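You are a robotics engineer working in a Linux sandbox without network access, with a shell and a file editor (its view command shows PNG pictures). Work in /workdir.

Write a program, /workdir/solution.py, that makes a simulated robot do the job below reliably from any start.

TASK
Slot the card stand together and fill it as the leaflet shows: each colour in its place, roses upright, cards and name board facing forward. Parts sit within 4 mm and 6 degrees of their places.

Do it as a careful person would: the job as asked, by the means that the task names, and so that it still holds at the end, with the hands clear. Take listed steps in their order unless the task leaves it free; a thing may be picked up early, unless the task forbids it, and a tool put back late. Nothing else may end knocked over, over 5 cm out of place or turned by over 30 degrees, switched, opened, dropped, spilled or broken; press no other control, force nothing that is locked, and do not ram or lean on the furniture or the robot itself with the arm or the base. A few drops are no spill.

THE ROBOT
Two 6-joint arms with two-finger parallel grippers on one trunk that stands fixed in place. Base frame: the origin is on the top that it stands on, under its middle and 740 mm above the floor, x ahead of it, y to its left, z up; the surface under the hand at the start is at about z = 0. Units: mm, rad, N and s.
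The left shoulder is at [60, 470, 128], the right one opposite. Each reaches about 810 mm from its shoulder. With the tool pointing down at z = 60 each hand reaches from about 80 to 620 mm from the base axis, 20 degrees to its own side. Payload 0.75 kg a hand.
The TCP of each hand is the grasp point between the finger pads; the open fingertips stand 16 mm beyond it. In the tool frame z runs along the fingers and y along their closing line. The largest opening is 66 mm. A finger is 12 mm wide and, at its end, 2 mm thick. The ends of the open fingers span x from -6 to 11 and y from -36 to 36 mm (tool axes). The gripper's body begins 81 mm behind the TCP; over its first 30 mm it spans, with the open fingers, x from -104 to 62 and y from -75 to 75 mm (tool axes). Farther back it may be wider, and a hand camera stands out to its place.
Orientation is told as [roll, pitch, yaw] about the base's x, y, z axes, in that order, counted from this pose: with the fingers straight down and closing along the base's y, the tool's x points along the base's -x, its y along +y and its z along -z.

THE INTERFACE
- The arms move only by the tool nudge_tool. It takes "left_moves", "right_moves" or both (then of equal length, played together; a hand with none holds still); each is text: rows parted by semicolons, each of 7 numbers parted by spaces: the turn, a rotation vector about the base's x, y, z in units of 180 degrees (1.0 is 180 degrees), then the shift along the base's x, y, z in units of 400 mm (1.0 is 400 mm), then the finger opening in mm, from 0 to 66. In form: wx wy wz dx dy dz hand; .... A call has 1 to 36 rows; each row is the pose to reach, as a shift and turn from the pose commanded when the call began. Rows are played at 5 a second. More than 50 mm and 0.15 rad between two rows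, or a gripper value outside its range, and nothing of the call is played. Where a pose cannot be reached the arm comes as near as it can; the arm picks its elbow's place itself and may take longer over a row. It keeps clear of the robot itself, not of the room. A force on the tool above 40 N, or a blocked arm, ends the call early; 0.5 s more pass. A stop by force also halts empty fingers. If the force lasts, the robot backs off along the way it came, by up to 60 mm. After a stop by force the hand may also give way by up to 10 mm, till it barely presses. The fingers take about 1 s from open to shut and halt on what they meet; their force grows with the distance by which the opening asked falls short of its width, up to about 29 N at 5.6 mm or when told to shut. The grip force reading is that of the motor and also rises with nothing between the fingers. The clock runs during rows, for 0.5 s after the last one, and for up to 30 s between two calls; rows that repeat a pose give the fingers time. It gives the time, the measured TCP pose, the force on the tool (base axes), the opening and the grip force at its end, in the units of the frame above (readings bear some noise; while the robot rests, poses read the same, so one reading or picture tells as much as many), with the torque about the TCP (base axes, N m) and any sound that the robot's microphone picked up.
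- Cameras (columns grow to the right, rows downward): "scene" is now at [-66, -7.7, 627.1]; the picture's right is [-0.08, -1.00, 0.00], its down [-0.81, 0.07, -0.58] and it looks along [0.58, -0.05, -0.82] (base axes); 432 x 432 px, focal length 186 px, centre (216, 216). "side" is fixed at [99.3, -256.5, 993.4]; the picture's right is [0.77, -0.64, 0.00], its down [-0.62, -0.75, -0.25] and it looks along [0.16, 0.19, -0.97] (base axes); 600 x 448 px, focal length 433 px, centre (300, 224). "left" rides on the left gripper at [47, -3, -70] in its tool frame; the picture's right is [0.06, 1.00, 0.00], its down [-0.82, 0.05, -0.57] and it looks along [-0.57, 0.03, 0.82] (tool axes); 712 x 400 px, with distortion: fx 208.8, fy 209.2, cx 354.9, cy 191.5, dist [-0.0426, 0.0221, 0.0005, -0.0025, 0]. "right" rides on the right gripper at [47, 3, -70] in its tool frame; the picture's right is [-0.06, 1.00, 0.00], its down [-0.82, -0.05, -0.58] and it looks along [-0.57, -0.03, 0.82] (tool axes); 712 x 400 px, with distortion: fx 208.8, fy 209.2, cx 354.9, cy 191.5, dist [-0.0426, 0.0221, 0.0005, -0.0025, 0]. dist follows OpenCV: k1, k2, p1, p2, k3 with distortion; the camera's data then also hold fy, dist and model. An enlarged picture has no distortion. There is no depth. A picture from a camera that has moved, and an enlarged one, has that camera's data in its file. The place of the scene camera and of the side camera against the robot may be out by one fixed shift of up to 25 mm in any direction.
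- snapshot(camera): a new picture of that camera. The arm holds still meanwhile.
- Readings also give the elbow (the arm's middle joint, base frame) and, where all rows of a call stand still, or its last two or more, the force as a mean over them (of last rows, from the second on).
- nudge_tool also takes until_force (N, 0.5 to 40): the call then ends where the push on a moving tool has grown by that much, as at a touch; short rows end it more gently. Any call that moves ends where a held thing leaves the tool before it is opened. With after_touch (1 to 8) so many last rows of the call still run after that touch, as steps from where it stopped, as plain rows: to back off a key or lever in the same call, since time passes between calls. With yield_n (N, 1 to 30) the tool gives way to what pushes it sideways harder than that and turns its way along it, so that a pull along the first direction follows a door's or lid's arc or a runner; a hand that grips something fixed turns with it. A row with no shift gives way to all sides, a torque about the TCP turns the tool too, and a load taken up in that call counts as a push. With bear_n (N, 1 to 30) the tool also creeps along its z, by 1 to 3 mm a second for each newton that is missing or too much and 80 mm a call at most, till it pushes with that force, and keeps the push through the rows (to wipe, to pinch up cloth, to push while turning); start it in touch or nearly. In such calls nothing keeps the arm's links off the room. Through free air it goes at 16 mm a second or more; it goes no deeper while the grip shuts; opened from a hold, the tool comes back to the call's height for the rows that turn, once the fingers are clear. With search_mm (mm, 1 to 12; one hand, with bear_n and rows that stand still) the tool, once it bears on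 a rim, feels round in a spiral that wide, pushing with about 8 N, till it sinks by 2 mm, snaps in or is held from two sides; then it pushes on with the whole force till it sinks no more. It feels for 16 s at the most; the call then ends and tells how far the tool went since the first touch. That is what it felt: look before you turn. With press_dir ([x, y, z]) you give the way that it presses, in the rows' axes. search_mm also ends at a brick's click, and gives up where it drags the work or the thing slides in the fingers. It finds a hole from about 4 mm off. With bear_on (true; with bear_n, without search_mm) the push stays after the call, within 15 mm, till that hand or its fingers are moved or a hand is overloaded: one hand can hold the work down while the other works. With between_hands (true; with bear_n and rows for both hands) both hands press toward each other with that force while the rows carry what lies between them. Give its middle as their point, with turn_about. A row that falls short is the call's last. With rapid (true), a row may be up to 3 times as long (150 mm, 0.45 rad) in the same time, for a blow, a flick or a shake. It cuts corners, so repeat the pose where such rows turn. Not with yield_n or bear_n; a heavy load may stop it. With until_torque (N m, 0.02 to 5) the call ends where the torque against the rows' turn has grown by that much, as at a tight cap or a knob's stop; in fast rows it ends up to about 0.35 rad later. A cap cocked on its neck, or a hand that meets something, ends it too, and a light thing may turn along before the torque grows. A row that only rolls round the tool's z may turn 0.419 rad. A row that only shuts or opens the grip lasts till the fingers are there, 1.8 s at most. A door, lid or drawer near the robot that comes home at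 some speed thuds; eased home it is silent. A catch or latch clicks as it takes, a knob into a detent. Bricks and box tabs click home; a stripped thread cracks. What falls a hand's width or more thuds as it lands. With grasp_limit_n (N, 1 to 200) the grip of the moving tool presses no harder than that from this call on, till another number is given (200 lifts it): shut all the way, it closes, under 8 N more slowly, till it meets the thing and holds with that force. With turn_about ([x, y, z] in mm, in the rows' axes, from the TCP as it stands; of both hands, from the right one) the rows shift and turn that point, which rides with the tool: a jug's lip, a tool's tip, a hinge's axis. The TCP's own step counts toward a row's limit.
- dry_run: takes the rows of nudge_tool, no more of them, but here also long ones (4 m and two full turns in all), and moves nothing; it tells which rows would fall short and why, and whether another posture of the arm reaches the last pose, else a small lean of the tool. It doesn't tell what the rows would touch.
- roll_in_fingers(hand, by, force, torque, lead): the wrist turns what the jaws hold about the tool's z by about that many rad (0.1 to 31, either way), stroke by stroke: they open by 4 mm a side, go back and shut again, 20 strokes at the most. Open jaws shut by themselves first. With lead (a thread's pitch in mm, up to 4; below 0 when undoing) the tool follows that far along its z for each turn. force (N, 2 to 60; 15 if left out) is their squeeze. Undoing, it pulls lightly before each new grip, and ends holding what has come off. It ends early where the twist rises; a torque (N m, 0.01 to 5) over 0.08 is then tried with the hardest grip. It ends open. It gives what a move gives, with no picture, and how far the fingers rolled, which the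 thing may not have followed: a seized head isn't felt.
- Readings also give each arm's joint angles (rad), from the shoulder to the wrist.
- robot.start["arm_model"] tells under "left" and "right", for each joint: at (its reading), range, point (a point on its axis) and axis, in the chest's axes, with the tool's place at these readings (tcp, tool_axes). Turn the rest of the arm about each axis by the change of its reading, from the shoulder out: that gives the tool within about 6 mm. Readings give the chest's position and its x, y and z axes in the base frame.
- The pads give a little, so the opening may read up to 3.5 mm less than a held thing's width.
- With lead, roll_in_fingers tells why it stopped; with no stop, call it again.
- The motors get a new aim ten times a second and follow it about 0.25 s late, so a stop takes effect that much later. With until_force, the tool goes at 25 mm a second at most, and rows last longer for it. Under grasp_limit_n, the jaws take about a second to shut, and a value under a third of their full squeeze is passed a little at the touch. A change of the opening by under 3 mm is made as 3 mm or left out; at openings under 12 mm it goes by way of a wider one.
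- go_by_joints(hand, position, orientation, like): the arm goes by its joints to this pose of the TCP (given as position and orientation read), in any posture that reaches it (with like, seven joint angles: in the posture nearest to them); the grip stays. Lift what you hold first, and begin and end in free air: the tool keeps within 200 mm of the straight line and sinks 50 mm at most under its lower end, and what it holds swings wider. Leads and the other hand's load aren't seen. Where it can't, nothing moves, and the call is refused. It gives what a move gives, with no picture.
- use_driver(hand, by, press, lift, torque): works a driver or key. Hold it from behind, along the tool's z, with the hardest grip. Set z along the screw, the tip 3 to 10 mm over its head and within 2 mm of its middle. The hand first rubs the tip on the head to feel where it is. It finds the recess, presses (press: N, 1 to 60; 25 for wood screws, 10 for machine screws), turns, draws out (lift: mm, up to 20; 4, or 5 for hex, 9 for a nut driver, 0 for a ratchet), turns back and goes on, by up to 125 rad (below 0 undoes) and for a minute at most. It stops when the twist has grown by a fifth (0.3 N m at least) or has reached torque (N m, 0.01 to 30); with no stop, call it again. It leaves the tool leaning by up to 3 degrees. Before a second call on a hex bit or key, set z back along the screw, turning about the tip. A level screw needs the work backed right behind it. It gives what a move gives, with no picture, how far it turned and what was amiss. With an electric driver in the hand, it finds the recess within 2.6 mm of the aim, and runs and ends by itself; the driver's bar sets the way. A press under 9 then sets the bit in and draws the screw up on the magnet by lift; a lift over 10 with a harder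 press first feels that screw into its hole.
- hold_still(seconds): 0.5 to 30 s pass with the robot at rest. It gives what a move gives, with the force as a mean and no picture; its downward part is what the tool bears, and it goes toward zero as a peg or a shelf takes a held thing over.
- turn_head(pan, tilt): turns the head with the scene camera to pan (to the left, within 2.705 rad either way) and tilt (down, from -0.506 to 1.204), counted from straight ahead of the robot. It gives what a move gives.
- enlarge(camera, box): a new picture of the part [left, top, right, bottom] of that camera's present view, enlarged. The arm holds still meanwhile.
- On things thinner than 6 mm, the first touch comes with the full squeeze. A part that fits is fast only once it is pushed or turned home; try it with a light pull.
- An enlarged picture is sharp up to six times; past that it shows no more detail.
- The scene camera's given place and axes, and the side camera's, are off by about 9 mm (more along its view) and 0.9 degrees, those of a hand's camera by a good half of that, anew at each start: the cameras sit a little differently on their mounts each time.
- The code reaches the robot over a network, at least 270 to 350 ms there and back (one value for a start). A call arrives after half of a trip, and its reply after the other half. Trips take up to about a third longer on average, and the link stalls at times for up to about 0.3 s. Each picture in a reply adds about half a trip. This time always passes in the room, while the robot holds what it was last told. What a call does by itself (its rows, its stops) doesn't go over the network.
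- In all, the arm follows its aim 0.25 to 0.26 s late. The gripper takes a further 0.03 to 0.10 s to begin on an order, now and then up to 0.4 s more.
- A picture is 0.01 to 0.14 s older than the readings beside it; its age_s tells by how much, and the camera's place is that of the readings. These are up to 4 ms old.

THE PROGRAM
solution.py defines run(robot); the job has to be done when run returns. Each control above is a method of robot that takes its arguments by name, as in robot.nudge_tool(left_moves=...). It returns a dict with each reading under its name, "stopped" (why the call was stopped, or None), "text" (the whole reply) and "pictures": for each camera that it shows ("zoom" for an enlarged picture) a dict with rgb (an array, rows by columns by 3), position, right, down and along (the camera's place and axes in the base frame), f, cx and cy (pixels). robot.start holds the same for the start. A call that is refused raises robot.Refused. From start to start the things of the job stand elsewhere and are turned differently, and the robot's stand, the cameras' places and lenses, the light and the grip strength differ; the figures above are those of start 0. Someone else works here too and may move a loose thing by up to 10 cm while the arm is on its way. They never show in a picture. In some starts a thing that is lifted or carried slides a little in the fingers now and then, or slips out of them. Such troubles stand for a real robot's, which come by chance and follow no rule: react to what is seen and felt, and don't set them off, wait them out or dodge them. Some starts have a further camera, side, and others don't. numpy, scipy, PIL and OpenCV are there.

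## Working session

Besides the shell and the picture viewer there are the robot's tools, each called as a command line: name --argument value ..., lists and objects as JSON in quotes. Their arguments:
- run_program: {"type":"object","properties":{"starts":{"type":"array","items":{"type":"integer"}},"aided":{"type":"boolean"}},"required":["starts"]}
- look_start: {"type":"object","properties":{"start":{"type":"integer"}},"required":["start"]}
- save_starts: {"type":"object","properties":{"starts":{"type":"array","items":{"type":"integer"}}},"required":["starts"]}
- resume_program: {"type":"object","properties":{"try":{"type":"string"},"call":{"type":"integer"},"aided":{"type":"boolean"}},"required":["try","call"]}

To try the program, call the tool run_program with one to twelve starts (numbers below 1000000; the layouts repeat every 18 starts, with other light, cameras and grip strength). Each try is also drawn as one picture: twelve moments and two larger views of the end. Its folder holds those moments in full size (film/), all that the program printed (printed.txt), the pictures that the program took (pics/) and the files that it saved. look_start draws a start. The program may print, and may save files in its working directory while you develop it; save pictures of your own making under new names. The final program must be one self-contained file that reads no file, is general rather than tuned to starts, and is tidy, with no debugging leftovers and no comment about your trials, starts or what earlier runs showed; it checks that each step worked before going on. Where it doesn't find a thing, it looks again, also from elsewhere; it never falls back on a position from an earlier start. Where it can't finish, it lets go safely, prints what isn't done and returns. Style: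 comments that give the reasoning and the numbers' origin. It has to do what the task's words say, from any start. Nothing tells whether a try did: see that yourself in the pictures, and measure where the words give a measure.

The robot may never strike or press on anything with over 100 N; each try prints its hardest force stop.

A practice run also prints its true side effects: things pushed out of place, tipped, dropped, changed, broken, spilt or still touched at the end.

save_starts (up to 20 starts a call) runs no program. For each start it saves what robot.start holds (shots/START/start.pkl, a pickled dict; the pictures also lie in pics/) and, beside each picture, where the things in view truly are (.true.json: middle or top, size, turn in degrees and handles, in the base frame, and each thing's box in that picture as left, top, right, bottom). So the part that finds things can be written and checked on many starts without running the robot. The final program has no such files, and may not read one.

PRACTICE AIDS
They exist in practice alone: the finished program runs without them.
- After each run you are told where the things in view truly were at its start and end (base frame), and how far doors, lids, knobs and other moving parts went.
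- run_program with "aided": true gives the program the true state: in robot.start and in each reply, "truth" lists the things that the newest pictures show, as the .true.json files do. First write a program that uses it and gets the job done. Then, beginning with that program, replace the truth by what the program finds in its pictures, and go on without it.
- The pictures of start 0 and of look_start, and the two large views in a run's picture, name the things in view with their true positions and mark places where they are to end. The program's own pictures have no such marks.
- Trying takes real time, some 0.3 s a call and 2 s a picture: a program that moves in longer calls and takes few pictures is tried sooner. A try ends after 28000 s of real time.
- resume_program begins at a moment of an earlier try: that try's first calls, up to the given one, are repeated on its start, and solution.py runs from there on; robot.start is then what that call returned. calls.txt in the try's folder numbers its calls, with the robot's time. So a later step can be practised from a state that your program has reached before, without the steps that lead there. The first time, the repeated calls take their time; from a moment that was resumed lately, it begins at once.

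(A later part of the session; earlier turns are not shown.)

```bash
cd /workdir; sed -n 381,740p dev/p7_job.py; cat dev/h_dev.py dev/dbg2.py
```

```text
    def watch(self, arm, seat, points):
        """Bring the other hand's camera to where it best tells whether the part is lined up."""
        model, observer, part = self.model, self.cell.other(arm), arm.held
        stand, state = self.kit.group(self.base), model.state()
        target = self.target(seat)
        tools = np.array([target, seat.arrival(target)]) @ inv(part.local)
        course = arm.posture(np.r_[tools, backed(tools[:1], APPROACH)])
        postures = self.planner.viewpoints(observer, points.mean(0), (190, 260), 22,
                                           arm.bulk(course, part.kind.opening, arm.load))
        arm.set_links(arm.posture(seat.raised(target, seat.hover) @ inv(part.local)))
        self.loosen_grip(arm, spread(2, 2))
        for camera in (arm.camera, self.cell.scene):
            model.covariance = model.foreseen(self.cell.lenses[camera].zoomed(points), [part, *stand], 3)
        rows = model.motion(seat.supports[0].part if seat.supports else self.base, part)
        feet = np.concatenate([np.c_[np.eye(3), np.cross(foot, np.eye(3))] for foot in part.kind.feet]) @ rows
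        costs = []
        for angles in postures[self.planner.random.permutation(len(postures))[:40]]:
            observer.set_links(angles)
            left = model.foreseen(self.cell.lenses[observer.camera].zoomed(points), [part, *stand], 1.5)
            costs.append((np.sqrt(np.trace(feet @ left @ feet.T)), len(costs), angles))
        model.restore(state)
        say(' watch', len(postures), np.round([cost[0] for cost in sorted(costs)[::6]], 2))  #DEV
        for _, _, angles in sorted(costs)[:5]:
            try:
                observer.opening = WIDEST
                self.cell.travel(observer, self.planner.route(observer, angles))
                return [observer.camera]
            except Blocked:
                continue
        return []

    def place(self, arm, seat):
        cell, part, kind, stand = self.cell, arm.held, arm.held.kind, self.kit.group(self.base)
        points = np.concatenate([apply(seat.raised(self.target(seat), height), kind.shape.corners)
                                 for height in (0, seat.hover)])
        points[:, 2] = np.minimum(points[:, 2], self.target(seat)[2, 3] + seat.hover + 35)
        drift = np.zeros((2, 2))    # how far each foot has been seen to stray on the way down

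        def line_up(back, tolerance):
            aim = flat(*-drift.mean(0), (kind.feet[1] @ [[0, -1], [1, 0], [0, 0]]) @ (drift[1] - drift[0])
                       / (2 * kind.feet[1] @ kind.feet[1]))
            target = self.target(seat) @ aim
            poses = [seat.raised(target, *at) for at in ((seat.hover, back + DIP), (seat.hover, back), (seat.gates[-1],))]
            cell.settle(arm, poses @ inv(part.local), apply(part.local, kind.feet), tolerance)

        def look(tag):
            self.loosen_grip(arm, spread((0.7, 0.1, 1), (0.3, 1, 0.2)))
            self.model.loosen(self.base, spread((0.5, 0.5, 0), (0, 0, 0.3)))
            for support in seat.supports:
                self.model.loosen(support.part, spread((0.2, 0.3, 0.2), 0.2))
            views = [cell.picture(camera, points) for camera in cameras]
            quality = self.fit_part(views, part, stand, tag)
            say('  misses', self.misses(seat, part).ravel(), 'tilt', tw(inv(self.target(seat)) @ part.world)[3:], 'in hand', tw(pose(-TIP) @ part.local @ inv(first) @ pose(TIP)),  #DEV
                'base', tw(self.base.world)[[0, 1, 5]], 'F', arm.force, arm.width)  #DEV
            self.check_stand(quality)
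            if quality[part][0] < 0.33:
                self.miss(part, "is not seen in the fingers")
            return views

        def lower(height):
            cell.slide(arm, UP * (height - self.misses(seat, part)[:, 2].mean()), 4, may_turn=False)

        def passed(gate):
            return self.misses(seat, part)[:, 2].max() < gate - 1.2

        first = part.local  #DEV
        tools = np.array([seat.arrival(self.target(seat)), self.target(seat)]) @ inv(part.local)
        self.make_way(arm, [*tools, backed(tools[1], APPROACH)])
        self.go(arm, arm.posture(tools[0]))
        HOOK(self, 'arrived', arm)  #DEV
        cameras = [*self.watch(arm, seat, points), arm.camera, cell.scene]
        self.loosen_grip(arm, spread((2, 0.1, 2), (0.2, 2, 0.2)))
        self.model.loosen(self.base, spread((1, 1, 0), (0, 0, 0.5)))
        self.read_prints(look('above'))
        if abs(self.misses(seat, part)[:, :2]).max() > 40:
            raise Failed(f"the {seat.name} is not held as it should be")
        line_up(9, 2)
        for attempt in range(10):
            look('near')
            line_up(0, 0.5)
            start = self.misses(seat, part)[:, :2]
            say('  start', self.misses(seat, part).ravel())  #DEV
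            for gate in seat.gates:
                lower(max(gate - 4, seat.early))
                if not passed(gate):
                    say('  push', self.misses(seat, part).ravel())  #DEV
                    cell.slide(arm, -3 * UP, may_turn=False)
                look('gate%d' % gate)
                if not passed(gate):
                    say(' CAUGHT', seat.name, gate)  #DEV
                    drift += 0.7 * np.clip(self.misses(seat, part)[:, :2] - start - drift, -1.5, 1.5)
                    # A part that has tilted is wedged, and would take a panel up with it.
                    height = self.misses(seat, part)[:, 2].max() + 1
                    if np.ptp(self.misses(seat, part)[:, 2]) > 2:
                        cell.line(arm, seat.raised(self.target(seat), height) @ inv(part.local), 4)
                    cell.slide(arm, UP * (seat.hover - self.misses(seat, part)[:, 2].mean() + 5), 5)
                    cell.line(arm, seat.raised(self.target(seat), seat.hover, 12) @ inv(part.local))
                    break
            else:
                break
        else:
            raise Failed(f"the {seat.name} would not go in")
        if self.misses(seat, part)[:, 2].mean() > seat.early + 1:
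            lower(seat.early)
        say('  end', self.misses(seat, part).ravel())  #DEV
        self.model.reset(part, self.base, inv(self.base.world) @ self.place_of(seat), spread((1, 1, 2), (3, 1.5, 1)))
        self.doubtful[part] = part.middle
        self.let_go(arm)
        self.model.loosen(self.base, spread((1, 1, 0), (0, 0, 0.5)))
        for support in seat.supports:
            self.model.loosen(support.part, spread((0.3, 0.5, 0.5), 0.5))
        quality = self.fit_part([cell.picture(camera, part.corners) for camera in cameras], part, stand, 'done')
        say('PLACED', seat.name, 'attempts', attempt + 1, tw(inv(seat.local) @ part.local), quality[part])  #DEV
        if quality[part][0] < 0.45 or not self.seated(seat, part):
            self.miss(part, "does not sit right")
        del self.doubtful[part]
        seat.part = part

    def seated(self, seat, part):
        """The task allows 4 mm and 6 degrees; the pictures tell to within about 1 mm."""
        feet = apply(inv(self.place_of(seat)) @ part.world, part.kind.feet) - part.kind.feet
        return np.linalg.norm(feet, axis=1).max() < 3 and angle_between(self.base.world @ seat.local, part.world) < 5.5 * DEG

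    def check_stand(self, quality):
        """A part that is in full view shows more than a seventh of its edges, however faint they are."""
        if matching(quality, self.kit.group(self.base)) < 0.5:
            raise Failed("the stand is not where it was")
        for seat in self.seats:
            if seat.part and quality[seat.part][1] > 45 and quality[seat.part][0] < 0.15:
                self.miss(seat.part, "has left its place")

    def fill(self, seat):
        """One step of the leaflet, from wherever an earlier go at it has left the part."""
        holder, parts = self.cell.holder, self.spare(seat)
        if holder and holder.held not in parts:
            self.set_down(holder)
        part = holder.held if holder else max(parts, key=lambda part: part.fallen)
        if part.fallen:
            self.pick_up(part)
        self.find_front(part)
        for _ in range(4):
            plan = self.choose(seat)
            say('=====', seat.name, describe(plan), time.process_time())  #DEV
            self.fetch(plan)
            if plan.final:
                seat.parts = [plan.part]
                return self.place(self.cell.holder, seat)
        raise Failed(f"the {seat.name} cannot be got the right way up")

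    # ---- setbacks ----

    def miss(self, part, words):
        self.doubtful[part] = part.middle
        raise Failed(f"the {part.name} {words}")

    def lose(self, part):
        say('LOST', part.name, tw(part.world))  #DEV
        self.doubtful.setdefault(part, part.middle)
        self.rehang(part, None, AWAY)
        part.fallen = True

    def withdraw(self, arm):
        """Get a hand out from among the things: straight up with a load, back along the fingers without."""
        for each in self.arms:
            if each.held and each.held.parent is each.hand and each.width < EMPTY:
                self.lose(each.held)
            if each.held and each.held.parent is not each.hand:
                each.held = None
        if arm.held is None:
            self.cell.grip(arm, min(max(arm.opening, arm.width + 8), WIDEST))
        if self.planner.room(arm, arm.angles[None], arm.width, self.planner.surroundings(arm), arm.load)[0] < MARGIN:
            tool = arm.chain(arm.wanted)[-1]
            ways = np.array([shifted(tool, UP * far) if arm.held else backed(tool, far) for far in (APPROACH, 45, 20)])
            for goal in ways[slack(arm.posture(ways)) > -0.05][:1]:
                self.cell.line(arm, goal, 8)

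    def views_of(self, points, elevation):
        """Pictures of some points from the scene camera and from each free hand."""
        free = [arm for arm in self.arms if arm.held is None and self.look_from(arm, points.mean(0), elevation)]
        return [self.cell.picture(camera, points) for camera in (self.cell.scene, *(arm.camera for arm in free))]

    def seek(self, part, seat):
        """Find a part that is in doubt. It may be where it stood last, or in its seat;
        else it has fallen, and lies any way round."""
        model, centre = self.model, self.doubtful[part] * [1, 1, 0]
        others = [thing for thing in self.kit.things if thing not in (part, self.kit.leaflet) and not is_away(thing)]

        def fitted(parent, local, sigma):
            model.reset(part, parent, local, sigma, pose(part.shape.middle))
            return matching(self.fit_part(views, part, [], 'seek'), [part], 12)

        self.lose(part)
        for reach, elevation in ((100, 25), (100, 50), (220, 35), (450, 15)):
            views = self.views_of(box(-1, 1, -1, 1, 0, 1) * (reach + 50, reach + 50, 100) + centre, elevation)
            self.fit(views, others, 'stock')
            lost = model.state()
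            if model.best_of(functools.partial(fitted, *place, part.kind.play + spread(1.5, 1))
                             for place in (part.home, (self.base, seat.local))) > 0.62:
                part.fallen = False
                return
            model.restore(lost)
            guesses = resting_poses(model, views, part, self.planner.obstacles(part), centre, reach, 6)
            if model.best_of(functools.partial(fitted, None, guess, spread(4, 4)) for guess in guesses) > 0.3:
                views = self.views_of(part.corners, 35)
                model.loosen(part, spread(2, 2), pose(part.shape.middle))
                if self.kit.orient(views, part) > 0.55:
                    say('FOUND', part.name, part.middle, part.world[:3, :3].ravel())  #DEV
                    return
            self.lose(part)
        raise Failed(f"the {part.name} is not to be found")

    def find_edge(self):
        """Where the blue table gives way to the grey floor behind the robot."""
        self.park()
        strip = np.moveaxis(np.mgrid[-220:0, -300:301:20, 0:1][..., 0], 0, -1)
        view = self.cell.picture(self.cell.scene, strip.reshape(-1, 3))
        seen = view.colours(view.pixels(strip))
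        blueness = np.median(seen[..., 2] / (seen[..., 0] + 1), axis=1)
        steps = blueness[8:] - blueness[:-8]
        say('EDGE', strip[steps.argmax() + 4, 0, 0], steps.max())  #DEV
        if steps.max() < 0.1:
            raise Failed("the table's edge does not show")
        self.planner.edge = strip[steps.argmax() + 4, 0, 0]

    def drag(self, part):
        if part.shape is CARD:
            self.find_edge()
        arm, tools = self.planner.dragging(part)
        say('===== drag', part.name, arm.name, tools[0, :3, 2], tools[:, :2, 3].round().tolist())  #DEV
        self.make_way(arm, tools)
        arm.opening = 0
        self.go(arm, arm.posture(backed(tools[0], APPROACH)))
        self.cell.line(arm, backed(tools[0], DIP))
        arm.learn_sag(0.7)
        self.doubtful[part] = part.middle + (tools[-1] - tools[0])[:3, 3]
        # At 1.8 N/mm, the arm presses with about 8 N.
        tools = [backed(tools[0], DIP), *shifted(tools, -4.5 * UP), shifted(tools[-1], 45 * UP)]
        self.cell.follow(arm, arm.posture(np.array([tool for a, b in zip(tools, tools[1:]) for tool in spaced(a, b, 7, 0.1)])))
        raise Failed(f"the {part.name} had to be drawn out")

    def pick_up(self, part):
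        """Take a fallen part, and turn it to the scene camera until it is clear which way round it is."""
        if not self.holder_of(part):
            arm, grasp = self.planner.rescue(part) or self.drag(part)
            say('===== rescue', part.name, arm.name, grasp.width, apply(grasp.tool, TIP), grasp.tool[:3, 2])  #DEV
            self.take(arm, part, grasp)
        arm = self.holder_of(part)
        self.go(self.cell.other(arm), parked(self.cell.other(arm)))
        for _ in range(3):
            self.go(arm, self.planner.display(arm))
            views = [self.cell.picture(camera, part.corners) for camera in (self.cell.scene, arm.camera)]
            self.unsettle([part])
            self.fit_part(views, part, [], 'shown')
            self.unsettle([part])
            share = self.kit.orient(views, part)
            say('SHOWN', share, part.world[:3, :3].ravel())  #DEV
            # A plain back does not tell which way up the print is.
            if share > 0.5 and (part not in self.prints or (inv(part.world) @ self.cell.scene.world)[1, 3] < 0):
                part.fallen = False
                return
        raise Failed(f"it does not show which way round the {part.name} is")

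    def set_down(self, arm):
        part, tool = arm.held, self.planner.free_spot(arm)
        self.go(arm, arm.posture(shifted(tool, UP * 50)))
        self.cell.line(arm, tool, 8)
        self.lose(part)
        self.let_go(arm)
        raise Failed(f"the {part.name} had to be put down")

    def recover(self):
        """Draw back, and see afresh where everything is."""
        for arm in sorted(self.arms, key=lambda arm: arm.held is not None):
            self.withdraw(arm)
        self.cell.anchor()
        if not self.seats:
            return
        for root in self.search():
            if isinstance(root, Part):
                self.doubtful.setdefault(root, root.middle)
        for part in list(self.doubtful):
            seat = min((seat for seat in self.seats if part in seat.parts and seat.part in (part, None)),
                       key=lambda seat: seat.part is None)
            if self.holder_of(part):
                part.fallen |= self.setbacks > 2
            else:
                self.seek(part, seat)
                bears = any(other.part and seat in other.supports for other in self.seats)
                standing = part.parent is self.base and all(support.part for support in seat.supports)
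                seat.part = part if standing and (bears or self.seated(seat, part)) else None
            del self.doubtful[part]

    # ---- the whole ----

    def prepare(self):
        missing = self.search()
        if missing:
            raise Failed("not found: " + ", ".join(root.name for root in missing))
        self.planner.mark_neighbours()
        for arm in self.arms:
            self.calibrate(arm)
        say(np.round(list(self.prints.values()), 1))  #DEV
        self.seats = seats_of(self.kit)
        self.choose_front()

    def step(self):
        """Do the next thing, and tell whether that was the last."""
        holder, empty = self.cell.holder, [seat for seat in self.seats if seat.part is None]
        if not self.seats:
            self.prepare()
        elif empty:
            # A part that is in hand goes in before an earlier step is put right, if it can.
            self.fill(min(empty, key=lambda seat: not (holder and holder.held in seat.parts
                                                       and all(support.part for support in seat.supports))))
        else:
            self.park()
            stand = self.kit.group(self.base)
            self.check_stand(self.fit([self.cell.picture(self.cell.scene, np.concatenate([body.corners for body in stand]))],
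                                      stand, 'final'))
            return True
        return False

    def work(self):
        self.cell.anchor()
        # 13 steps leave room for as many setbacks again and more.
        for _ in range(40):
            try:
                checkpoint(self, str(sum(seat.part is not None for seat in self.seats)))  #DEV
                if self.setbacks:
                    self.recover()
                if self.step():
                    return
                self.setbacks = 0
            except (Failed, Stopped, Blocked) as trouble:
                say('SETBACK', repr(trouble))  #DEV
                print("Setback:", trouble)
                self.setbacks += 1
                if self.setbacks > 7:
                    break
        self.give_up()

    def give_up(self):
        for action in (*(functools.partial(self.withdraw, arm) for arm in self.arms),
                       lambda: self.cell.holder and self.set_down(self.cell.holder), self.park):
            with contextlib.suppress(Failed, Stopped, Blocked):
                action()
        print("Not done:", ", ".join(seat.name for seat in self.seats if seat.part is None)
              or ("the last check" if self.seats else "any of the steps"))


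def run(robot):
    Job(robot).work()

# ---- dev helpers
import re,pickle,time,os,sys
np.set_printoptions(suppress=True,linewidth=250,precision=2)
LOG=open('log.txt','w')
def say(*a): print(*a,file=LOG,flush=True)
def tw(p): t=twist(p);return np.r_[t[:3],t[3:]/DEG].round(2)
def dg(t): return np.r_[t[:3],t[3:]/DEG].round(2)
COUNT=[0]
def draw(model,view,bodies,tag=''):
    im=view.rgb[...,::-1].copy();im=(255*(im/255.)**.8).astype('u1')
    s=model.samples(view,bodies,spacing=8,most=16) if bodies else []
    if len(s):
        p,q=edge_candidates(view,s,5);o,m=nearest(p,q,np.zeros(len(s)),1.0)
        for u,k in zip(s.pixel,m): cv2.circle(im,tuple((u*8).round().astype(int)),7,(0,255,0) if k>.2 else (0,0,255),-1,cv2.LINE_AA,3)
    os.makedirs('fit',exist_ok=True);COUNT[0]+=1;cv2.imwrite('fit/%03d_%s.jpg'%(COUNT[0],tag.replace(' ','_')),im,[cv2.IMWRITE_JPEG_QUALITY,88]);return COUNT[0]
def scene_from_truth(m,truth):
    fl=spread([1,1,0],[0,0,.7]);B={};th={}
    for t in truth: th.setdefault(t['name'],[]).append(t)
    F=lambda t,z=0:flat(t['centre'][0],t['centre'][1],t['yaw']*DEG,z)
    def add(n,par,loc,sh,col,sg): B[n]=m.add((Part if isinstance(sh,Kind) else Frame)(n,par,loc,sh,col),sg);return B[n]
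    b=F(th['card stand base'][0])
    if -b[:2,1]@[-.7,1]<0: b=b@flat(0,0,np.pi)
    add('base',None,b,BASE,DARK_WOOD,fl)
    ps=th['stepped side panel'];c=np.mean([p['centre'] for p in ps],0)
    pb=add('pb',None,flat(c[0],c[1],ps[0]['yaw']*DEG),PANEL_BLOCK,DARK_WOOD,fl)
    kit={'panels':[add('panel%d'%k,pb,pose((x,0,5)),PANEL_KIND,PALE_WOOD,spread([.4,1,0],[0,.3,.3])) for k,x in enumerate((22,-22))]}
    kit['ledges']=[add('ledge%d'%k,None,F(t),LEDGE_KIND,PALE_WOOD,fl) for k,t in enumerate(th['card ledge'])]
    c=np.mean([th['name board'][0]['centre'],th['back rail'][0]['centre']],0)
    bb=add('bb',None,flat(c[0],c[1],th['name board'][0]['yaw']*DEG),BOARD_BLOCK,DARK_WOOD,fl)
    kit['board']=[add('board',bb,pose((0,-21,5)),BOARD_KIND,TEAL,spread([1,.4,0],[.5,0,.3]))]
    kit['rail']=[add('rail',bb,pose((0,21,5)),RAIL_KIND,PALE_WOOD,spread([1,.4,0],[.5,0,.3]))]
    cs=th['greeting card'];yw=cs[0]['yaw']*DEG;c=np.mean([p['centre'] for p in cs],0)
    cb=add('cb',None,flat(c[0],c[1],yw)@pose((0,-.8,0)),CARD_BLOCK,DARK_WOOD,fl)
    for (x,y),c in zip([(x,y) for y in(-60,0,60) for x in(-54,54)],['purple','blue','red','pink','yellow','green']):
        kit[c]=[add(c,cb,pose((x,y,5)),CARD_KIND,CARD_COLOURS[c],spread([1,.5,0],[3,0,.3]))]
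    return B,kit
def describe(p):
    def d(g):
        al=np.array(p.part.kind.along);tip=apply(g,TIP);return '%d/%d/%d'%(round(tip@al),round(tip[2]),round(np.degrees(np.arcsin(-g[:3,2]@al))))
    return '%s %.1f %s'%(p.arm.name[0],p.cost,d(p.grasp.tool))+('s' if p.grasp.slant else '')+('' if p.regrasp is None else '>'+d(p.regrasp.tool)+'@'+str(p.meeting[:3,3].astype(int)))+('' if p.final else ' partial')
class Counted:
    def __init__(s,robot,n=0): s.robot,s.n,s.start=robot,n,robot.start;s.t=0
    def __getattr__(s,name):
        f=getattr(s.robot,name)
        if name=='Refused': return f
        def g(**k):
            s.n+=1;r=f(**k);s.t=r.get('time',s.t)
            for line in r.get('text','').split('\n'):
                if line and not re.match(r'(time|left|right)(_[a-z_ ]+)?:|chest |head pan|(left|right) joints allow|stops so far|stopped in',line) and name!='enlarge': say('TEXT',s.n,line[:200])
            return r
        return g
def _names(): return {id(v):k for k,v in globals().items() if isinstance(v,(type,Shape,Kind))and getattr(v,'__module__',None)==Shape.__module__}
def checkpoint(job,tag):
    names=_names();robot=job.cell.robot
    class P(pickle.Pickler):
        def persistent_id(s,o): return 'ROBOT' if o is robot else names.get(id(o))
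    os.makedirs('state',exist_ok=True);P(open('state/%03d_%s.pkl'%(robot.n,tag.replace(' ','_')),'wb')).dump((job,COUNT[0]))
    say('CHECKPOINT',robot.n,tag,'t',robot.t,'wall',int(time.time()-T0))
def unpickle(path,robot=None):
    class U(pickle.Unpickler):
        def persistent_load(s,k): return robot if k=='ROBOT' else globals()[k]
    job,COUNT[0]=U(open(path,'rb')).load();return job
T0=time.time();RESUME=None
def HOOK(job,when,arm): pass
def run(robot):
    import traceback
    try:
        if RESUME: unpickle(RESUME,Counted(robot,int(os.path.basename(RESUME).split('_')[0]))).work()
        else: Job(Counted(robot)).work()
    except Exception as e:
        say(traceback.format_exc());print('CRASH',repr(e)[:200])
    else: print('DONE')
    say('END wall',int(time.time()-T0))
def load(k):
    s=pickle.load(open('/workdir/shots/%d/start.pkl'%k,'rb'));th={}
    for f in glob.glob('/workdir/shots/%d/pics/*.true.json'%k):
        j=json.load(open(f));j=j if isinstance(j,list) else j['things']
        for t in j: th[t['name'],tuple(t['centre'])]=t
    s['truth']=list(th.values());return s
class Fake:
    Refused=KeyError
    def go_by_joints(s,**k): pass
    def __init__(s,k): s.start=load(k)
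def tile(ims,cols,out):
    h=max(i.shape[0] for i in ims);w=max(i.shape[1] for i in ims);rows=-(-len(ims)//cols);W=np.zeros((rows*h,cols*w,3),'u1')
    for k,i in enumerate(ims): W[k//cols*h:k//cols*h+i.shape[0],k%cols*w:k%cols*w+i.shape[1]]=i
    cv2.imwrite(out,W)
import glob,json
def survey(k):
    out,tr,w=pickle.load(open('/workdir/data/survey%d.pkl'%k,'rb'));th={}
    for t in (tr or [])+sum([o[1] or [] for o in out],[]): th[t['name'],tuple(t['centre'])]=t
    return [o[0] for o in out],list(th.values())
_load=load
def load(k):
    s=_load(k);s['truth']=survey(k)[1];return s

def leaf_truth(k):
    for f in glob.glob('/workdir/shots/%d/pics/*.true.json'%k):
        for t in json.load(open(f))['things']:
            if t['name']=='card stand leaflet': return flat(t['centre'][0],t['centre'][1],t['yaw']*DEG)@pose((0,-96.5,0))
def found_job(k):
    j=Job(Fake(k));W,names=pickle.load(open('/workdir/data/found%d.pkl'%k,'rb'))
    for x,w in zip(list(j.kit.roots),W): x.local=w
    for x,n in zip(j.kit.cards,names): x.name=n;x.colour=np.array(CARD_COLOURS[n],float);j.model.turn_round(x)
    for a in j.arms: a.wanted=a.angles=parked(a);a.set_links(a.angles)
    j.planner.mark_neighbours();j.seats=seats_of(j.kit);return j
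def pic(run,n):
    j=json.load(open('/workdir/runs/%s/pics/%03d_zoom.json'%(run,n)));j['rgb']=cv2.imread('/workdir/runs/%s/pics/%03d_zoom.png'%(run,n))[...,::-1].copy();return j
def cp(run,n): return unpickle(glob.glob('/workdir/runs/%s/state/%03d_*'%(run,n))[0])
def view_of(j,p):
    c=min(j.cell.lenses,key=lambda c:np.linalg.norm(c.world[:3,3]-p['position']));return View(p,c,j.cell.gains[c])
class Replay:
    """Serves a run's recorded pictures in order; the arms go where they are told."""
    def __init__(s,run,job,first=0):
        s.run,s.job,s.n,s.t=run,job,0,0
        s.files=[n for n in sorted(int(os.path.basename(f).split('_')[0]) for f in glob.glob('/workdir/runs/%s/pics/*_zoom.json'%run)) if n>=first]
    Refused=KeyError
    def go_by_joints(s,**k): pass
    def enlarge(s,camera,box): return {'pictures':{'zoom':pic(s.run,s.files.pop(0))}}
    def nudge_tool(s,**k):
        out={'stopped':None,'text':''}
        for a in s.job.arms:
            t=chain_poses(a.shoulder,a.wanted)[-1]
            out[a.name+'_position']=t[:3,3];out[a.name+'_orientation']=Rotation.from_matrix(t[:3,:3]@DOWN).as_euler('xyz');out[a.name+'_width']=max(a.opening,3);out[a.name+'_force']=[0,0,0];out[a.name+'_joint angles']=[0]*7
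        return out
def replay(run,n=0,first=0):
    j=cp(run,n);j.cell.robot=Replay(run,j,first);return j
```

```bash
cd /workdir; cat dev/p4_arm.py dev/p2_parts.py
```

```text
# ----------------------------------------------------------------------------
# Arms. Link lengths are those of robot.start["arm_model"]. The readings are off by
# fixed errors (of the arm's mount and of each joint's zero), which the fit learns.
# ----------------------------------------------------------------------------

SHOULDER = np.array([60.0, 470, 128])
# For each joint: the step to it from the one before, and its axis.
JOINTS = [((0, 0, 0), 2), ((0, 0, 0), 1), ((60, 0, 300), 1), ((0, 0, 0), 2), ((0, 0, 300), 1), ((0, 0, 0), 2)]
UPPER, LOWER, WRIST = np.hypot(60, 300), 300.0, 200.0
ZERO_DOUBT = (1.6, 0.6, 0.6, 3.5, 2.0, 2.2)     # degrees; the wrist is off by most
# Within the joints' ranges, and clear of a straight elbow or wrist and of a wrist right above the shoulder.
JOINT_LOW = np.array([-2.6, -1.05, 0.33, -1.9, 0.25, -3.0])
JOINT_HIGH = np.array([2.6, 1.17, 2.85, 1.9, 2.15, 3.0])
DOWN = np.diag([-1.0, 1, -1])       # the tool's axes at roll = pitch = yaw = 0
# Friction holds a joint this far (rad) behind its command, whichever way it goes.
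DEAD_BAND = np.array([3, 11, 6, 4, 5, 4]) / 1000
LEVERS = np.array([500, 500, 400, 200, 250, 120])   # mm that the hand or its load goes for a radian


def link_poses(angles):
    """Each joint's pose against the one before; angles may be a stack of postures."""
    angles = np.asarray(angles, float)
    links = np.zeros(angles.shape + (4, 4)) + np.eye(4)
    for joint, (step, axis) in enumerate(JOINTS):
        i, j = (axis + 1) % 3, (axis + 2) % 3
        link = links[..., joint, :, :]
        link[..., i, i] = link[..., j, j] = np.cos(angles[..., joint])
        link[..., j, i] = np.sin(angles[..., joint])
        link[..., i, j] = -link[..., j, i]
        link[..., :3, 3] = step
    return links


def chain_poses(mount, angles):
    """Poses of the six links and of the tool."""
    links = np.moveaxis(link_poses(angles), -3, 0)
    return list(itertools.accumulate([mount, *links, pose((0, 0, WRIST))], np.matmul))[1:]


def joint_angles(mount, tools):
    """The elbow-up posture for each tool pose; out of reach, the elbow comes out straight."""
    local = inv(mount) @ tools
    wrist = local[..., :3, 3] - WRIST * local[..., :3, 2]
    far = np.linalg.norm(wrist, axis=-1)
    lean = np.arctan2(np.hypot(wrist[..., 0], wrist[..., 1]), wrist[..., 2])
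    at_shoulder, at_wrist = (np.arccos(np.clip((a * a + far ** 2 - b * b) / (2 * a * far), -1, 1))
                             for a, b in ((UPPER, LOWER), (LOWER, UPPER)))
    angles = np.zeros(far.shape + (6,))
    angles[..., 0] = np.arctan2(wrist[..., 1], wrist[..., 0])
    angles[..., 1] = lean - at_shoulder - np.arctan2(60, 300)
    angles[..., 2] = lean + at_wrist - angles[..., 1]
    rest = np.swapaxes(chain_poses(np.eye(4), angles)[2][..., :3, :3], -1, -2) @ local[..., :3, :3]
    angles[..., 3] = np.arctan2(rest[..., 1, 2], rest[..., 0, 2])
    angles[..., 4] = np.arccos(np.clip(rest[..., 2, 2], -1, 1))
    angles[..., 5] = np.arctan2(rest[..., 2, 1], -rest[..., 2, 0])
    return angles


def slack(angles):
    """How far (rad) a posture is inside the limits."""
    return np.minimum(angles - JOINT_LOW, JOINT_HIGH - angles).min(-1)


def tool_pose(position, orientation):
    return pose(position, Rotation.from_euler("xyz", orientation).as_matrix() @ DOWN)


def camera_pose(picture):
    axes = Rotation.from_matrix(np.c_[picture["right"], picture["down"], picture["along"]]).as_matrix()
    return pose(picture["position"], axes)


class Stopped(Exception):
    """A move was cut short: by a force on the tool, a pose out of reach, or the load leaving it."""


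class Arm:
    def __init__(self, model, name, start):
        self.model, self.name = model, name
        self.side = 1 if name == "left" else -1
        self.shoulder = pose(SHOULDER * [1, self.side, 1])
        self.mount = parent = model.add(Frame("mount", None, self.shoulder), spread(2.5, (0.4, 0.4, 0.8)))
        self.links, self.zeros = [], []
        for (_, axis), doubt in zip(JOINTS, ZERO_DOUBT):
            self.links.append(model.add(Frame("link", parent, np.eye(4))))
            parent = model.add(Frame("zero", self.links[-1], np.eye(4)), spread(0, doubt), free=[3 + axis])
            self.zeros.append(parent)
        flange = model.add(Frame("flange", parent, pose((0, 0, WRIST))))
        self.hand = model.add(Frame("hand", flange, np.eye(4)), self.WOBBLE)
        tool = tool_pose(start[name + "_position"], start[name + "_orientation"])
        self.lens = inv(tool) @ camera_pose(start["pictures"][name])
        self.camera = model.add(Frame(name, self.hand, self.lens), spread((4, 4, 7), 0.5))
        self.fingers = [model.add(Frame("finger", self.hand, np.eye(4), FINGERS[side])) for side in (1, -1)]
        for finger, side in zip(self.fingers, (1, -1)):
            model.add(Frame("root", finger, np.eye(4), FINGER_ROOTS[side]))
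        for parent, shape in ((self.hand, PALM), (self.zeros[3], FOREARM), (self.zeros[1], UPPER_ARM)):
            model.add(Frame("arm", parent, np.eye(4), shape))
        self.angles = joint_angles(self.shoulder, tool)
        self.aim = tool                     # the commanded pose, from which the rows count
        self.wanted = self.angles           # the posture that the last command was to give
        self.way = np.zeros(6)              # the way in which each joint went last
        self.sag = np.zeros(6)              # by how much the command has to make up for gravity
        self.opening = WIDEST
        self.held = None
        self.read(start)

    WOBBLE = spread(0.35, 0.08)     # what the fixed errors leave unexplained

    def aim_at_reading(self):
        self.aim = tool_pose(self.reading["position"], self.reading["orientation"])
        self.wanted, self.way = self.angles, np.zeros(6)

    def set_tool(self, reading):
        before = chain_poses(self.shoulder, self.angles)[-1]
        moved = np.linalg.norm(twist(inv(before) @ reading) * [1, 1, 1, 200, 200, 200])
        self.model.fade(self.hand, np.exp(-(moved + 1) / 150), self.WOBBLE)
        self.angles = joint_angles(self.shoulder, reading)
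        self.set_links(self.angles)

    def set_links(self, angles):
        for link, local in zip(self.links, link_poses(angles)):
            link.local = local

    def read(self, reply):
        position, orientation, angles = (list(reply[f"{self.name}_{key}"]) for key in ("position", "orientation", "joint angles"))
        self.reading = dict(position=position, orientation=orientation, like=angles)
        self.set_tool(tool_pose(position, orientation))
        self.width = reply[self.name + "_width"]
        self.force = np.array(reply[self.name + "_force"], float)
        for finger, side in zip(self.fingers, (1, -1)):
            finger.local = pose((0, side * self.width / 2, 0))

    @property
    def zero_errors(self):
        return np.array([turn_vector(zero.local)[axis] for zero, (_, axis) in zip(self.zeros, JOINTS)])

    def posture(self, tools):
        """The joint readings at which the tool truly has these poses."""
        return joint_angles(self.mount.world, tools @ inv(self.hand.local)) - self.zero_errors

    def chain(self, angles):
        """Where the links and the tool truly are at these joint readings."""
        poses = chain_poses(self.mount.world, angles + self.zero_errors)
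        return poses[:-1] + [poses[-1] @ self.hand.local]

    def command(self, angles, may_turn=True):
        """The pose to ask for so that the joints go on to these readings."""
        step = angles - self.wanted
        self.way = np.where(may_turn & (abs(step) > 3e-4), np.sign(step), self.way)
        self.wanted = angles
        return chain_poses(self.shoulder, angles + self.sag + self.way * DEAD_BAND)[-1]

    def learn_sag(self, share):
        """After a move through free air, what the joints fall short by is put down to gravity."""
        self.sag = np.clip(self.sag + share * (self.wanted - self.angles), -0.06, 0.06)

    def rows(self, aims):
        """The text for nudge_tool that leads through these commanded poses."""
        steps = [np.r_[turn_vector(aim[:3, :3] @ self.aim[:3, :3].T) / np.pi, (aim - self.aim)[:3, 3] / 400]
                 for aim in aims]
        return ";".join(" ".join(f"{value:.6f}" for value in step) + f" {self.opening:.1f}" for step in steps)

    def bulk(self, postures, width, load=None):
        """The pieces of forearm, hand and load at each posture."""
        poses = self.chain(postures)
        hand = hand_pieces(width) if load is None else np.r_[hand_pieces(width), load]
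        return np.concatenate([carried(poses[3], FOREARM.solid), carried(poses[-1], hand)], 1)

    @property
    def load(self):
        return None if self.held is None else apply(self.held.local, self.held.shape.solid)


def spaced(first, last, step, turn_step):
    """Poses from after the first to the last, in even steps of at most this size."""
    way = twist(inv(first) @ last)
    count = int(np.ceil(max(np.linalg.norm(way[:3]) / step, np.linalg.norm(way[3:]) / turn_step, 1e-6)))
    return [between(first, last, (k + 1) / count) for k in range(count)]


class Cell:
    """The robot with its cameras, and the model that is kept in step with it."""

    def __init__(self, robot):
        self.robot, self.model = robot, Model()
        start = robot.start
        self.left, self.right = self.arms = [Arm(self.model, name, start) for name in ("left", "right")]
        # The side camera, where there is one, stands in for a scene camera that is washed out.
        washed_out = (start["pictures"]["scene"]["rgb"].min(-1) > 245).mean() > 0.2
        name = "side" if washed_out and "side" in start["pictures"] else "scene"
        self.scene = self.model.add(Frame(name, None, camera_pose(start["pictures"][name])), spread((13, 13, 20), 0.8))
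        self.lenses = {camera: View(start["pictures"][camera.name], camera)
                       for camera in (self.scene, self.left.camera, self.right.camera)}
        self.gains = {camera: view.gain() for camera, view in self.lenses.items()}

    def other(self, arm):
        return self.arms[arm is self.left]

    @property
    def holder(self):
        return next((arm for arm in self.arms if arm.held), None)

    def play(self, arm, aims):
        """Send commanded poses, with rows put in between where they are far apart."""
        aims = [step for before, aim in zip([arm.aim] + aims, aims) for step in spaced(before, aim, 45, 0.14)]
        # 20 rows turn by less than half a turn, so the rotation vectors never wrap.
        for first in range(0, len(aims), 20):
            batch = aims[first:first + 20]
            reply = self.robot.nudge_tool(**{arm.name + "_moves": arm.rows(batch)})
            arm.aim = batch[-1]
            for each in self.arms:
                each.read(reply)
            if reply["stopped"] or "out of reach" in reply["text"]:
                say('STOPPED', reply['stopped'], tw(arm.hand.world), arm.force, arm.width)  #DEV
                # The call has ended early, with the command within about a centimetre of the reading.
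                arm.aim_at_reading()
                raise Stopped(reply["stopped"] or "a pose was out of reach")
            if any(each.held and each.width < EMPTY for each in self.arms):
                raise Stopped("the held part has left the fingers")

    def anchor(self):
        """A hand hangs below its command, by how much no reading tells. Once it has been
        sent to the very pose at which it is read, the command is known."""
        for arm in self.arms:
            with contextlib.suppress(self.robot.Refused):
                self.robot.go_by_joints(hand=arm.name, **arm.reading)
                arm.aim_at_reading()

    def follow(self, arm, postures, may_turn=True):
        self.play(arm, [arm.command(angles, may_turn) for angles in postures])

    def travel(self, arm, path):
        """Go from posture to posture, easing in and out so that the soft joints keep to the way."""
        postures = []
        for first, last in zip(path, path[1:]):
            count = int(np.linalg.norm((last - first) * LEVERS) / 30) + 3
            postures += [first + (last - first) * (1 - np.cos(np.pi * (k + 1) / count)) / 2 for k in range(count)]
        self.follow(arm, postures)
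        arm.learn_sag(0.8)

    def line(self, arm, goal, step=12, may_turn=True):
        """Move the tool straight to a true pose."""
        self.follow(arm, arm.posture(np.array(spaced(arm.chain(arm.wanted)[-1], goal, step, 0.1))), may_turn)

    def slide(self, arm, shift, step=12, may_turn=True):
        """Shift the tool from where it was last sent."""
        self.line(arm, shifted(arm.chain(arm.wanted)[-1], shift), step, may_turn)

    def grip(self, arm, opening):
        arm.opening = opening
        self.play(arm, [arm.aim] * 2)

    def dip(self, arm, back, goal, onward):
        """Draw back to one posture, then come in to the goal with each joint going the way in
        which it is to go on. Coming in the same way each time leaves the joints' friction in
        the same state, so what is missed once can be made up for the next time. Joints that
        would hardly move, or the wrong way, are drawn back further and come in early."""
        way = np.where(onward - goal < -1e-3, -1, 1)
        run_up = np.maximum(way * (goal - back), 0)
        rests = np.array([1, 0.77, 0.55, 0.32, 0.18, 0.09, 0])[:, None]
        way_in = goal - way * (rests * run_up + np.maximum(2 * rests - 1, 0) * np.maximum(DEAD_BAND - run_up, 0))
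        self.follow(arm, [*np.linspace(arm.wanted, way_in[0], 4)[1:], *way_in])

    def settle(self, arm, tools, points, tolerance, tries=5):
        """Dip until points of the tool are near enough (mm) to their goals. The three poses of
        the tool are those that the dip comes from, ends at, and is to go on to. Gives False
        where something seems to hold the tool up: a free dip falls short by under 6 mm."""
        back, goal, _ = tools
        line = unit((goal - back)[:3, 3])
        for count in range(tries):
            self.dip(arm, *arm.posture(np.array(tools)))
            misses = apply(goal, points) - apply(arm.hand.world, points)
            along = misses @ line
            across = np.linalg.norm(misses - np.outer(along, line), axis=1).max()
            say('  dip across %.2f' % across, 'along', along, 'joints', (arm.wanted - arm.angles) * 1000, 'way', arm.way.astype(int), 'sag', arm.sag * 1000)  #DEV
            if max(across, along.max()) > 6:
                return False
            # The joints stick and slip, so a dip ends anywhere within 2 mm along its line.
            excess = max(across / tolerance, abs(along).max() / 2.2)
            if excess < 1 + 0.15 * count or count == tries - 1:
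                return True
            arm.learn_sag(0.9 if across > 2 or abs(along).max() > 4 else 0.5)

    def picture(self, camera, points=None):
        """An enlarged picture that shows these points, or else the whole view."""
        lens = self.lenses[camera]
        corner, size = (np.zeros(2), lens.size) if points is None else lens.window(points)
        reply = self.robot.enlarge(camera=camera.name, box=[int(round(edge)) for edge in (*corner, *corner + size)])
        picture = reply["pictures"]["zoom"]
        for arm in self.arms:
            if camera is arm.camera:
                # The arm creeps between readings; the picture tells where it was by then.
                say('   creep', tw(inv(arm.chain(arm.angles)[-1]) @ arm.chain(joint_angles(arm.shoulder, camera_pose(picture) @ inv(arm.lens)))[-1]), arm.name)  #DEV
                arm.set_tool(camera_pose(picture) @ inv(arm.lens))
        return View(picture, camera, self.gains[camera])


# ----------------------------------------------------------------------------
# The kit. Sizes are measured from close-up pictures of the parts. Every part has
# its origin at its bottom centre and the stand's axes: x to the right as seen
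# from the front, y from the front to the back, z up.
# ----------------------------------------------------------------------------

PANEL_X = 70.0      # the panels, and all notches that take them, are at +-70
JOINT = 6.8         # width of a slot or notch for a 6 mm board
CARD_X = 50.2       # middles of the two card slots of a ledge
CARD_DEPTH = 18.0
BASE_TOP = 19.0
PANEL_FOOT = 6.0    # floor of the base's slots


def stepped_panel():
    """The side panel as columns (front, back, height); posts have a 1 mm bevel."""
    seats = [(-62.4, -55.6, 20), (-49.4, -22.6, 24), (-16.4, 10.4, 54), (16.6, 43.4, 84), (51.6, 58.4, 102)]
    posts = [(-70, -62.4, 32), (-55.6, -49.4, 32), (-22.6, -16.4, 62), (10.4, 16.6, 92),
             (43.4, 51.6, 118), (58.4, 70, 118)]
    pieces = [box(-3, 3, a, b, 0, top) for a, b, top in seats]
    for a, b, top in posts:
        pieces.append(box(-3, 3, a, b, 0, top - 1))
        pieces.append(taper((-3, 3, a, b), (-2, 2, a + 1, b - 1), top - 1, top))
    shape = Shape(pieces)
    shape.solid = np.array([box(-3, 3, a, b, 0, top) for a, b, top in seats + posts])
    return shape


def notches(depth):
    return [(x, JOINT, depth) for x in (-PANEL_X, PANEL_X)]


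BASE = slotted(224, 162, BASE_TOP, [(x, 0, JOINT, 142, BASE_TOP - PANEL_FOOT) for x in (-PANEL_X, PANEL_X)])
PANEL = stepped_panel()
RAIL = slotted(208, 6, 40, notches=notches(14))
BOARD = slotted(208, 6, 32, notches=notches(6))
LEDGE = slotted(208, 26, 30, [(x, 0, 92.4, 4.4, CARD_DEPTH) for x in (-CARD_X, CARD_X)], notches(7))
CARD = slotted(90, 3, 90)
CARD.plain = np.array([box(-43, 43, -1, 1, 78, 88), box(-43, -36, -1, 1, 50, 78), box(36, 43, -1, 1, 50, 78)])
ROSE_RADIUS = 26.0  # of the white disc round the rose, which lies above the card's middle


def from_rose(points):
    return np.hypot(points[:, 0], points[:, 2] - 54)


# The three blocks in which the parts stand ready.
PANEL_BLOCK = slotted(72, 160, 16, [(x, 0, 7.5, 144, 11) for x in (-22, 22)])
BOARD_BLOCK = slotted(110, 68, 13, [(0, y, 112, 7.5, 8) for y in (-21, 21)])
CARD_BLOCK = slotted(212, 148, 20, [(x, y, 94, 4.4, 15) for x in (-54, 54) for y in (-60, 0, 60)])

# The leaflet, on the middle of its lower edge; it leans back on a foot.
LEAFLET = Shape([taper((-210, 210, 0, 2), (-210, 210, 134, 136), 0, 265)])
LEAFLET.plain = np.array([taper((-205, 205, 2, 3), (-205, 205, 10, 11), 4, 20)])
LEAFLET.solid = np.array([taper((-210, 210, 0, 193), (-210, 210, 134, 140), 0, 265)])

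# Colours (RGB) of faces that look up, in a picture in which the table has TABLE.
TABLE = np.array([125.0, 150, 175])
PALE_WOOD, DARK_WOOD, TEAL, BLACK = (180, 160, 122), (147, 118, 82), (55, 125, 125), (30, 31, 34)
PAPER = (225, 232, 236)
CARD_COLOURS = {"purple": (128, 108, 185), "red": (165, 60, 62), "blue": (100, 145, 205),
                "green": (90, 132, 85), "pink": (195, 130, 150), "yellow": (200, 172, 70)}

# A finger in tool axes, its inner face at y = 0: a wedge whose 10 x 1.6 mm end lies
# 16 mm beyond the TCP. Slopes are from the outlines in the hand cameras' pictures.
TIP_Z = 16.0
TIP = np.array([3.6, 0, TIP_Z])
WIDEST = 66.0
EMPTY = 0.6     # shut on a card, the fingers read 1.5 mm or more


def finger_section(up):
    return -1.4 - 0.37 * up, 8.6 + 0.19 * up, 0.1 * up, 1.6 + 0.47 * up


FINGER_WEDGE = taper(finger_section(48), finger_section(0), TIP_Z - 48, TIP_Z)
FINGER_ROOT = [taper((-28, 28, 6.5, 27), finger_section(48), -48, TIP_Z - 48), box(-26, 28, 6.5, 27, -81, -48)]
FINGERS = {side: Shape([FINGER_WEDGE * [1, side, 1]]) for side in (1, -1)}
FINGER_ROOTS = {side: Shape([piece * [1, side, 1] for piece in FINGER_ROOT], outline=False) for side in (1, -1)}
# Behind the fingers: their rail, the camera housings on either side, and the wrist.
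PALM = Shape([box(-38, 32, -75, 75, -122, -81), box(-120, -38, -26, 26, -140, -81),
              box(32, 62, -20, 20, -122, -81), box(-45, 40, -38, 38, -225, -122)], outline=False)
FOREARM = Shape([box(-30, 30, -32, 32, -35, 320)], outline=False)
UPPER_ARM = Shape([box(-25, 40, -42, 42, 0, 320)], outline=False)


def hand_pieces(width):
    """Both fingers at this opening, and the palm, in tool axes."""
    fingers = [np.r_[FINGERS[side].solid, FINGER_ROOTS[side].solid] + (0, side * width / 2, 0) for side in (1, -1)]
    return np.concatenate(fingers + [PALM.solid])
```

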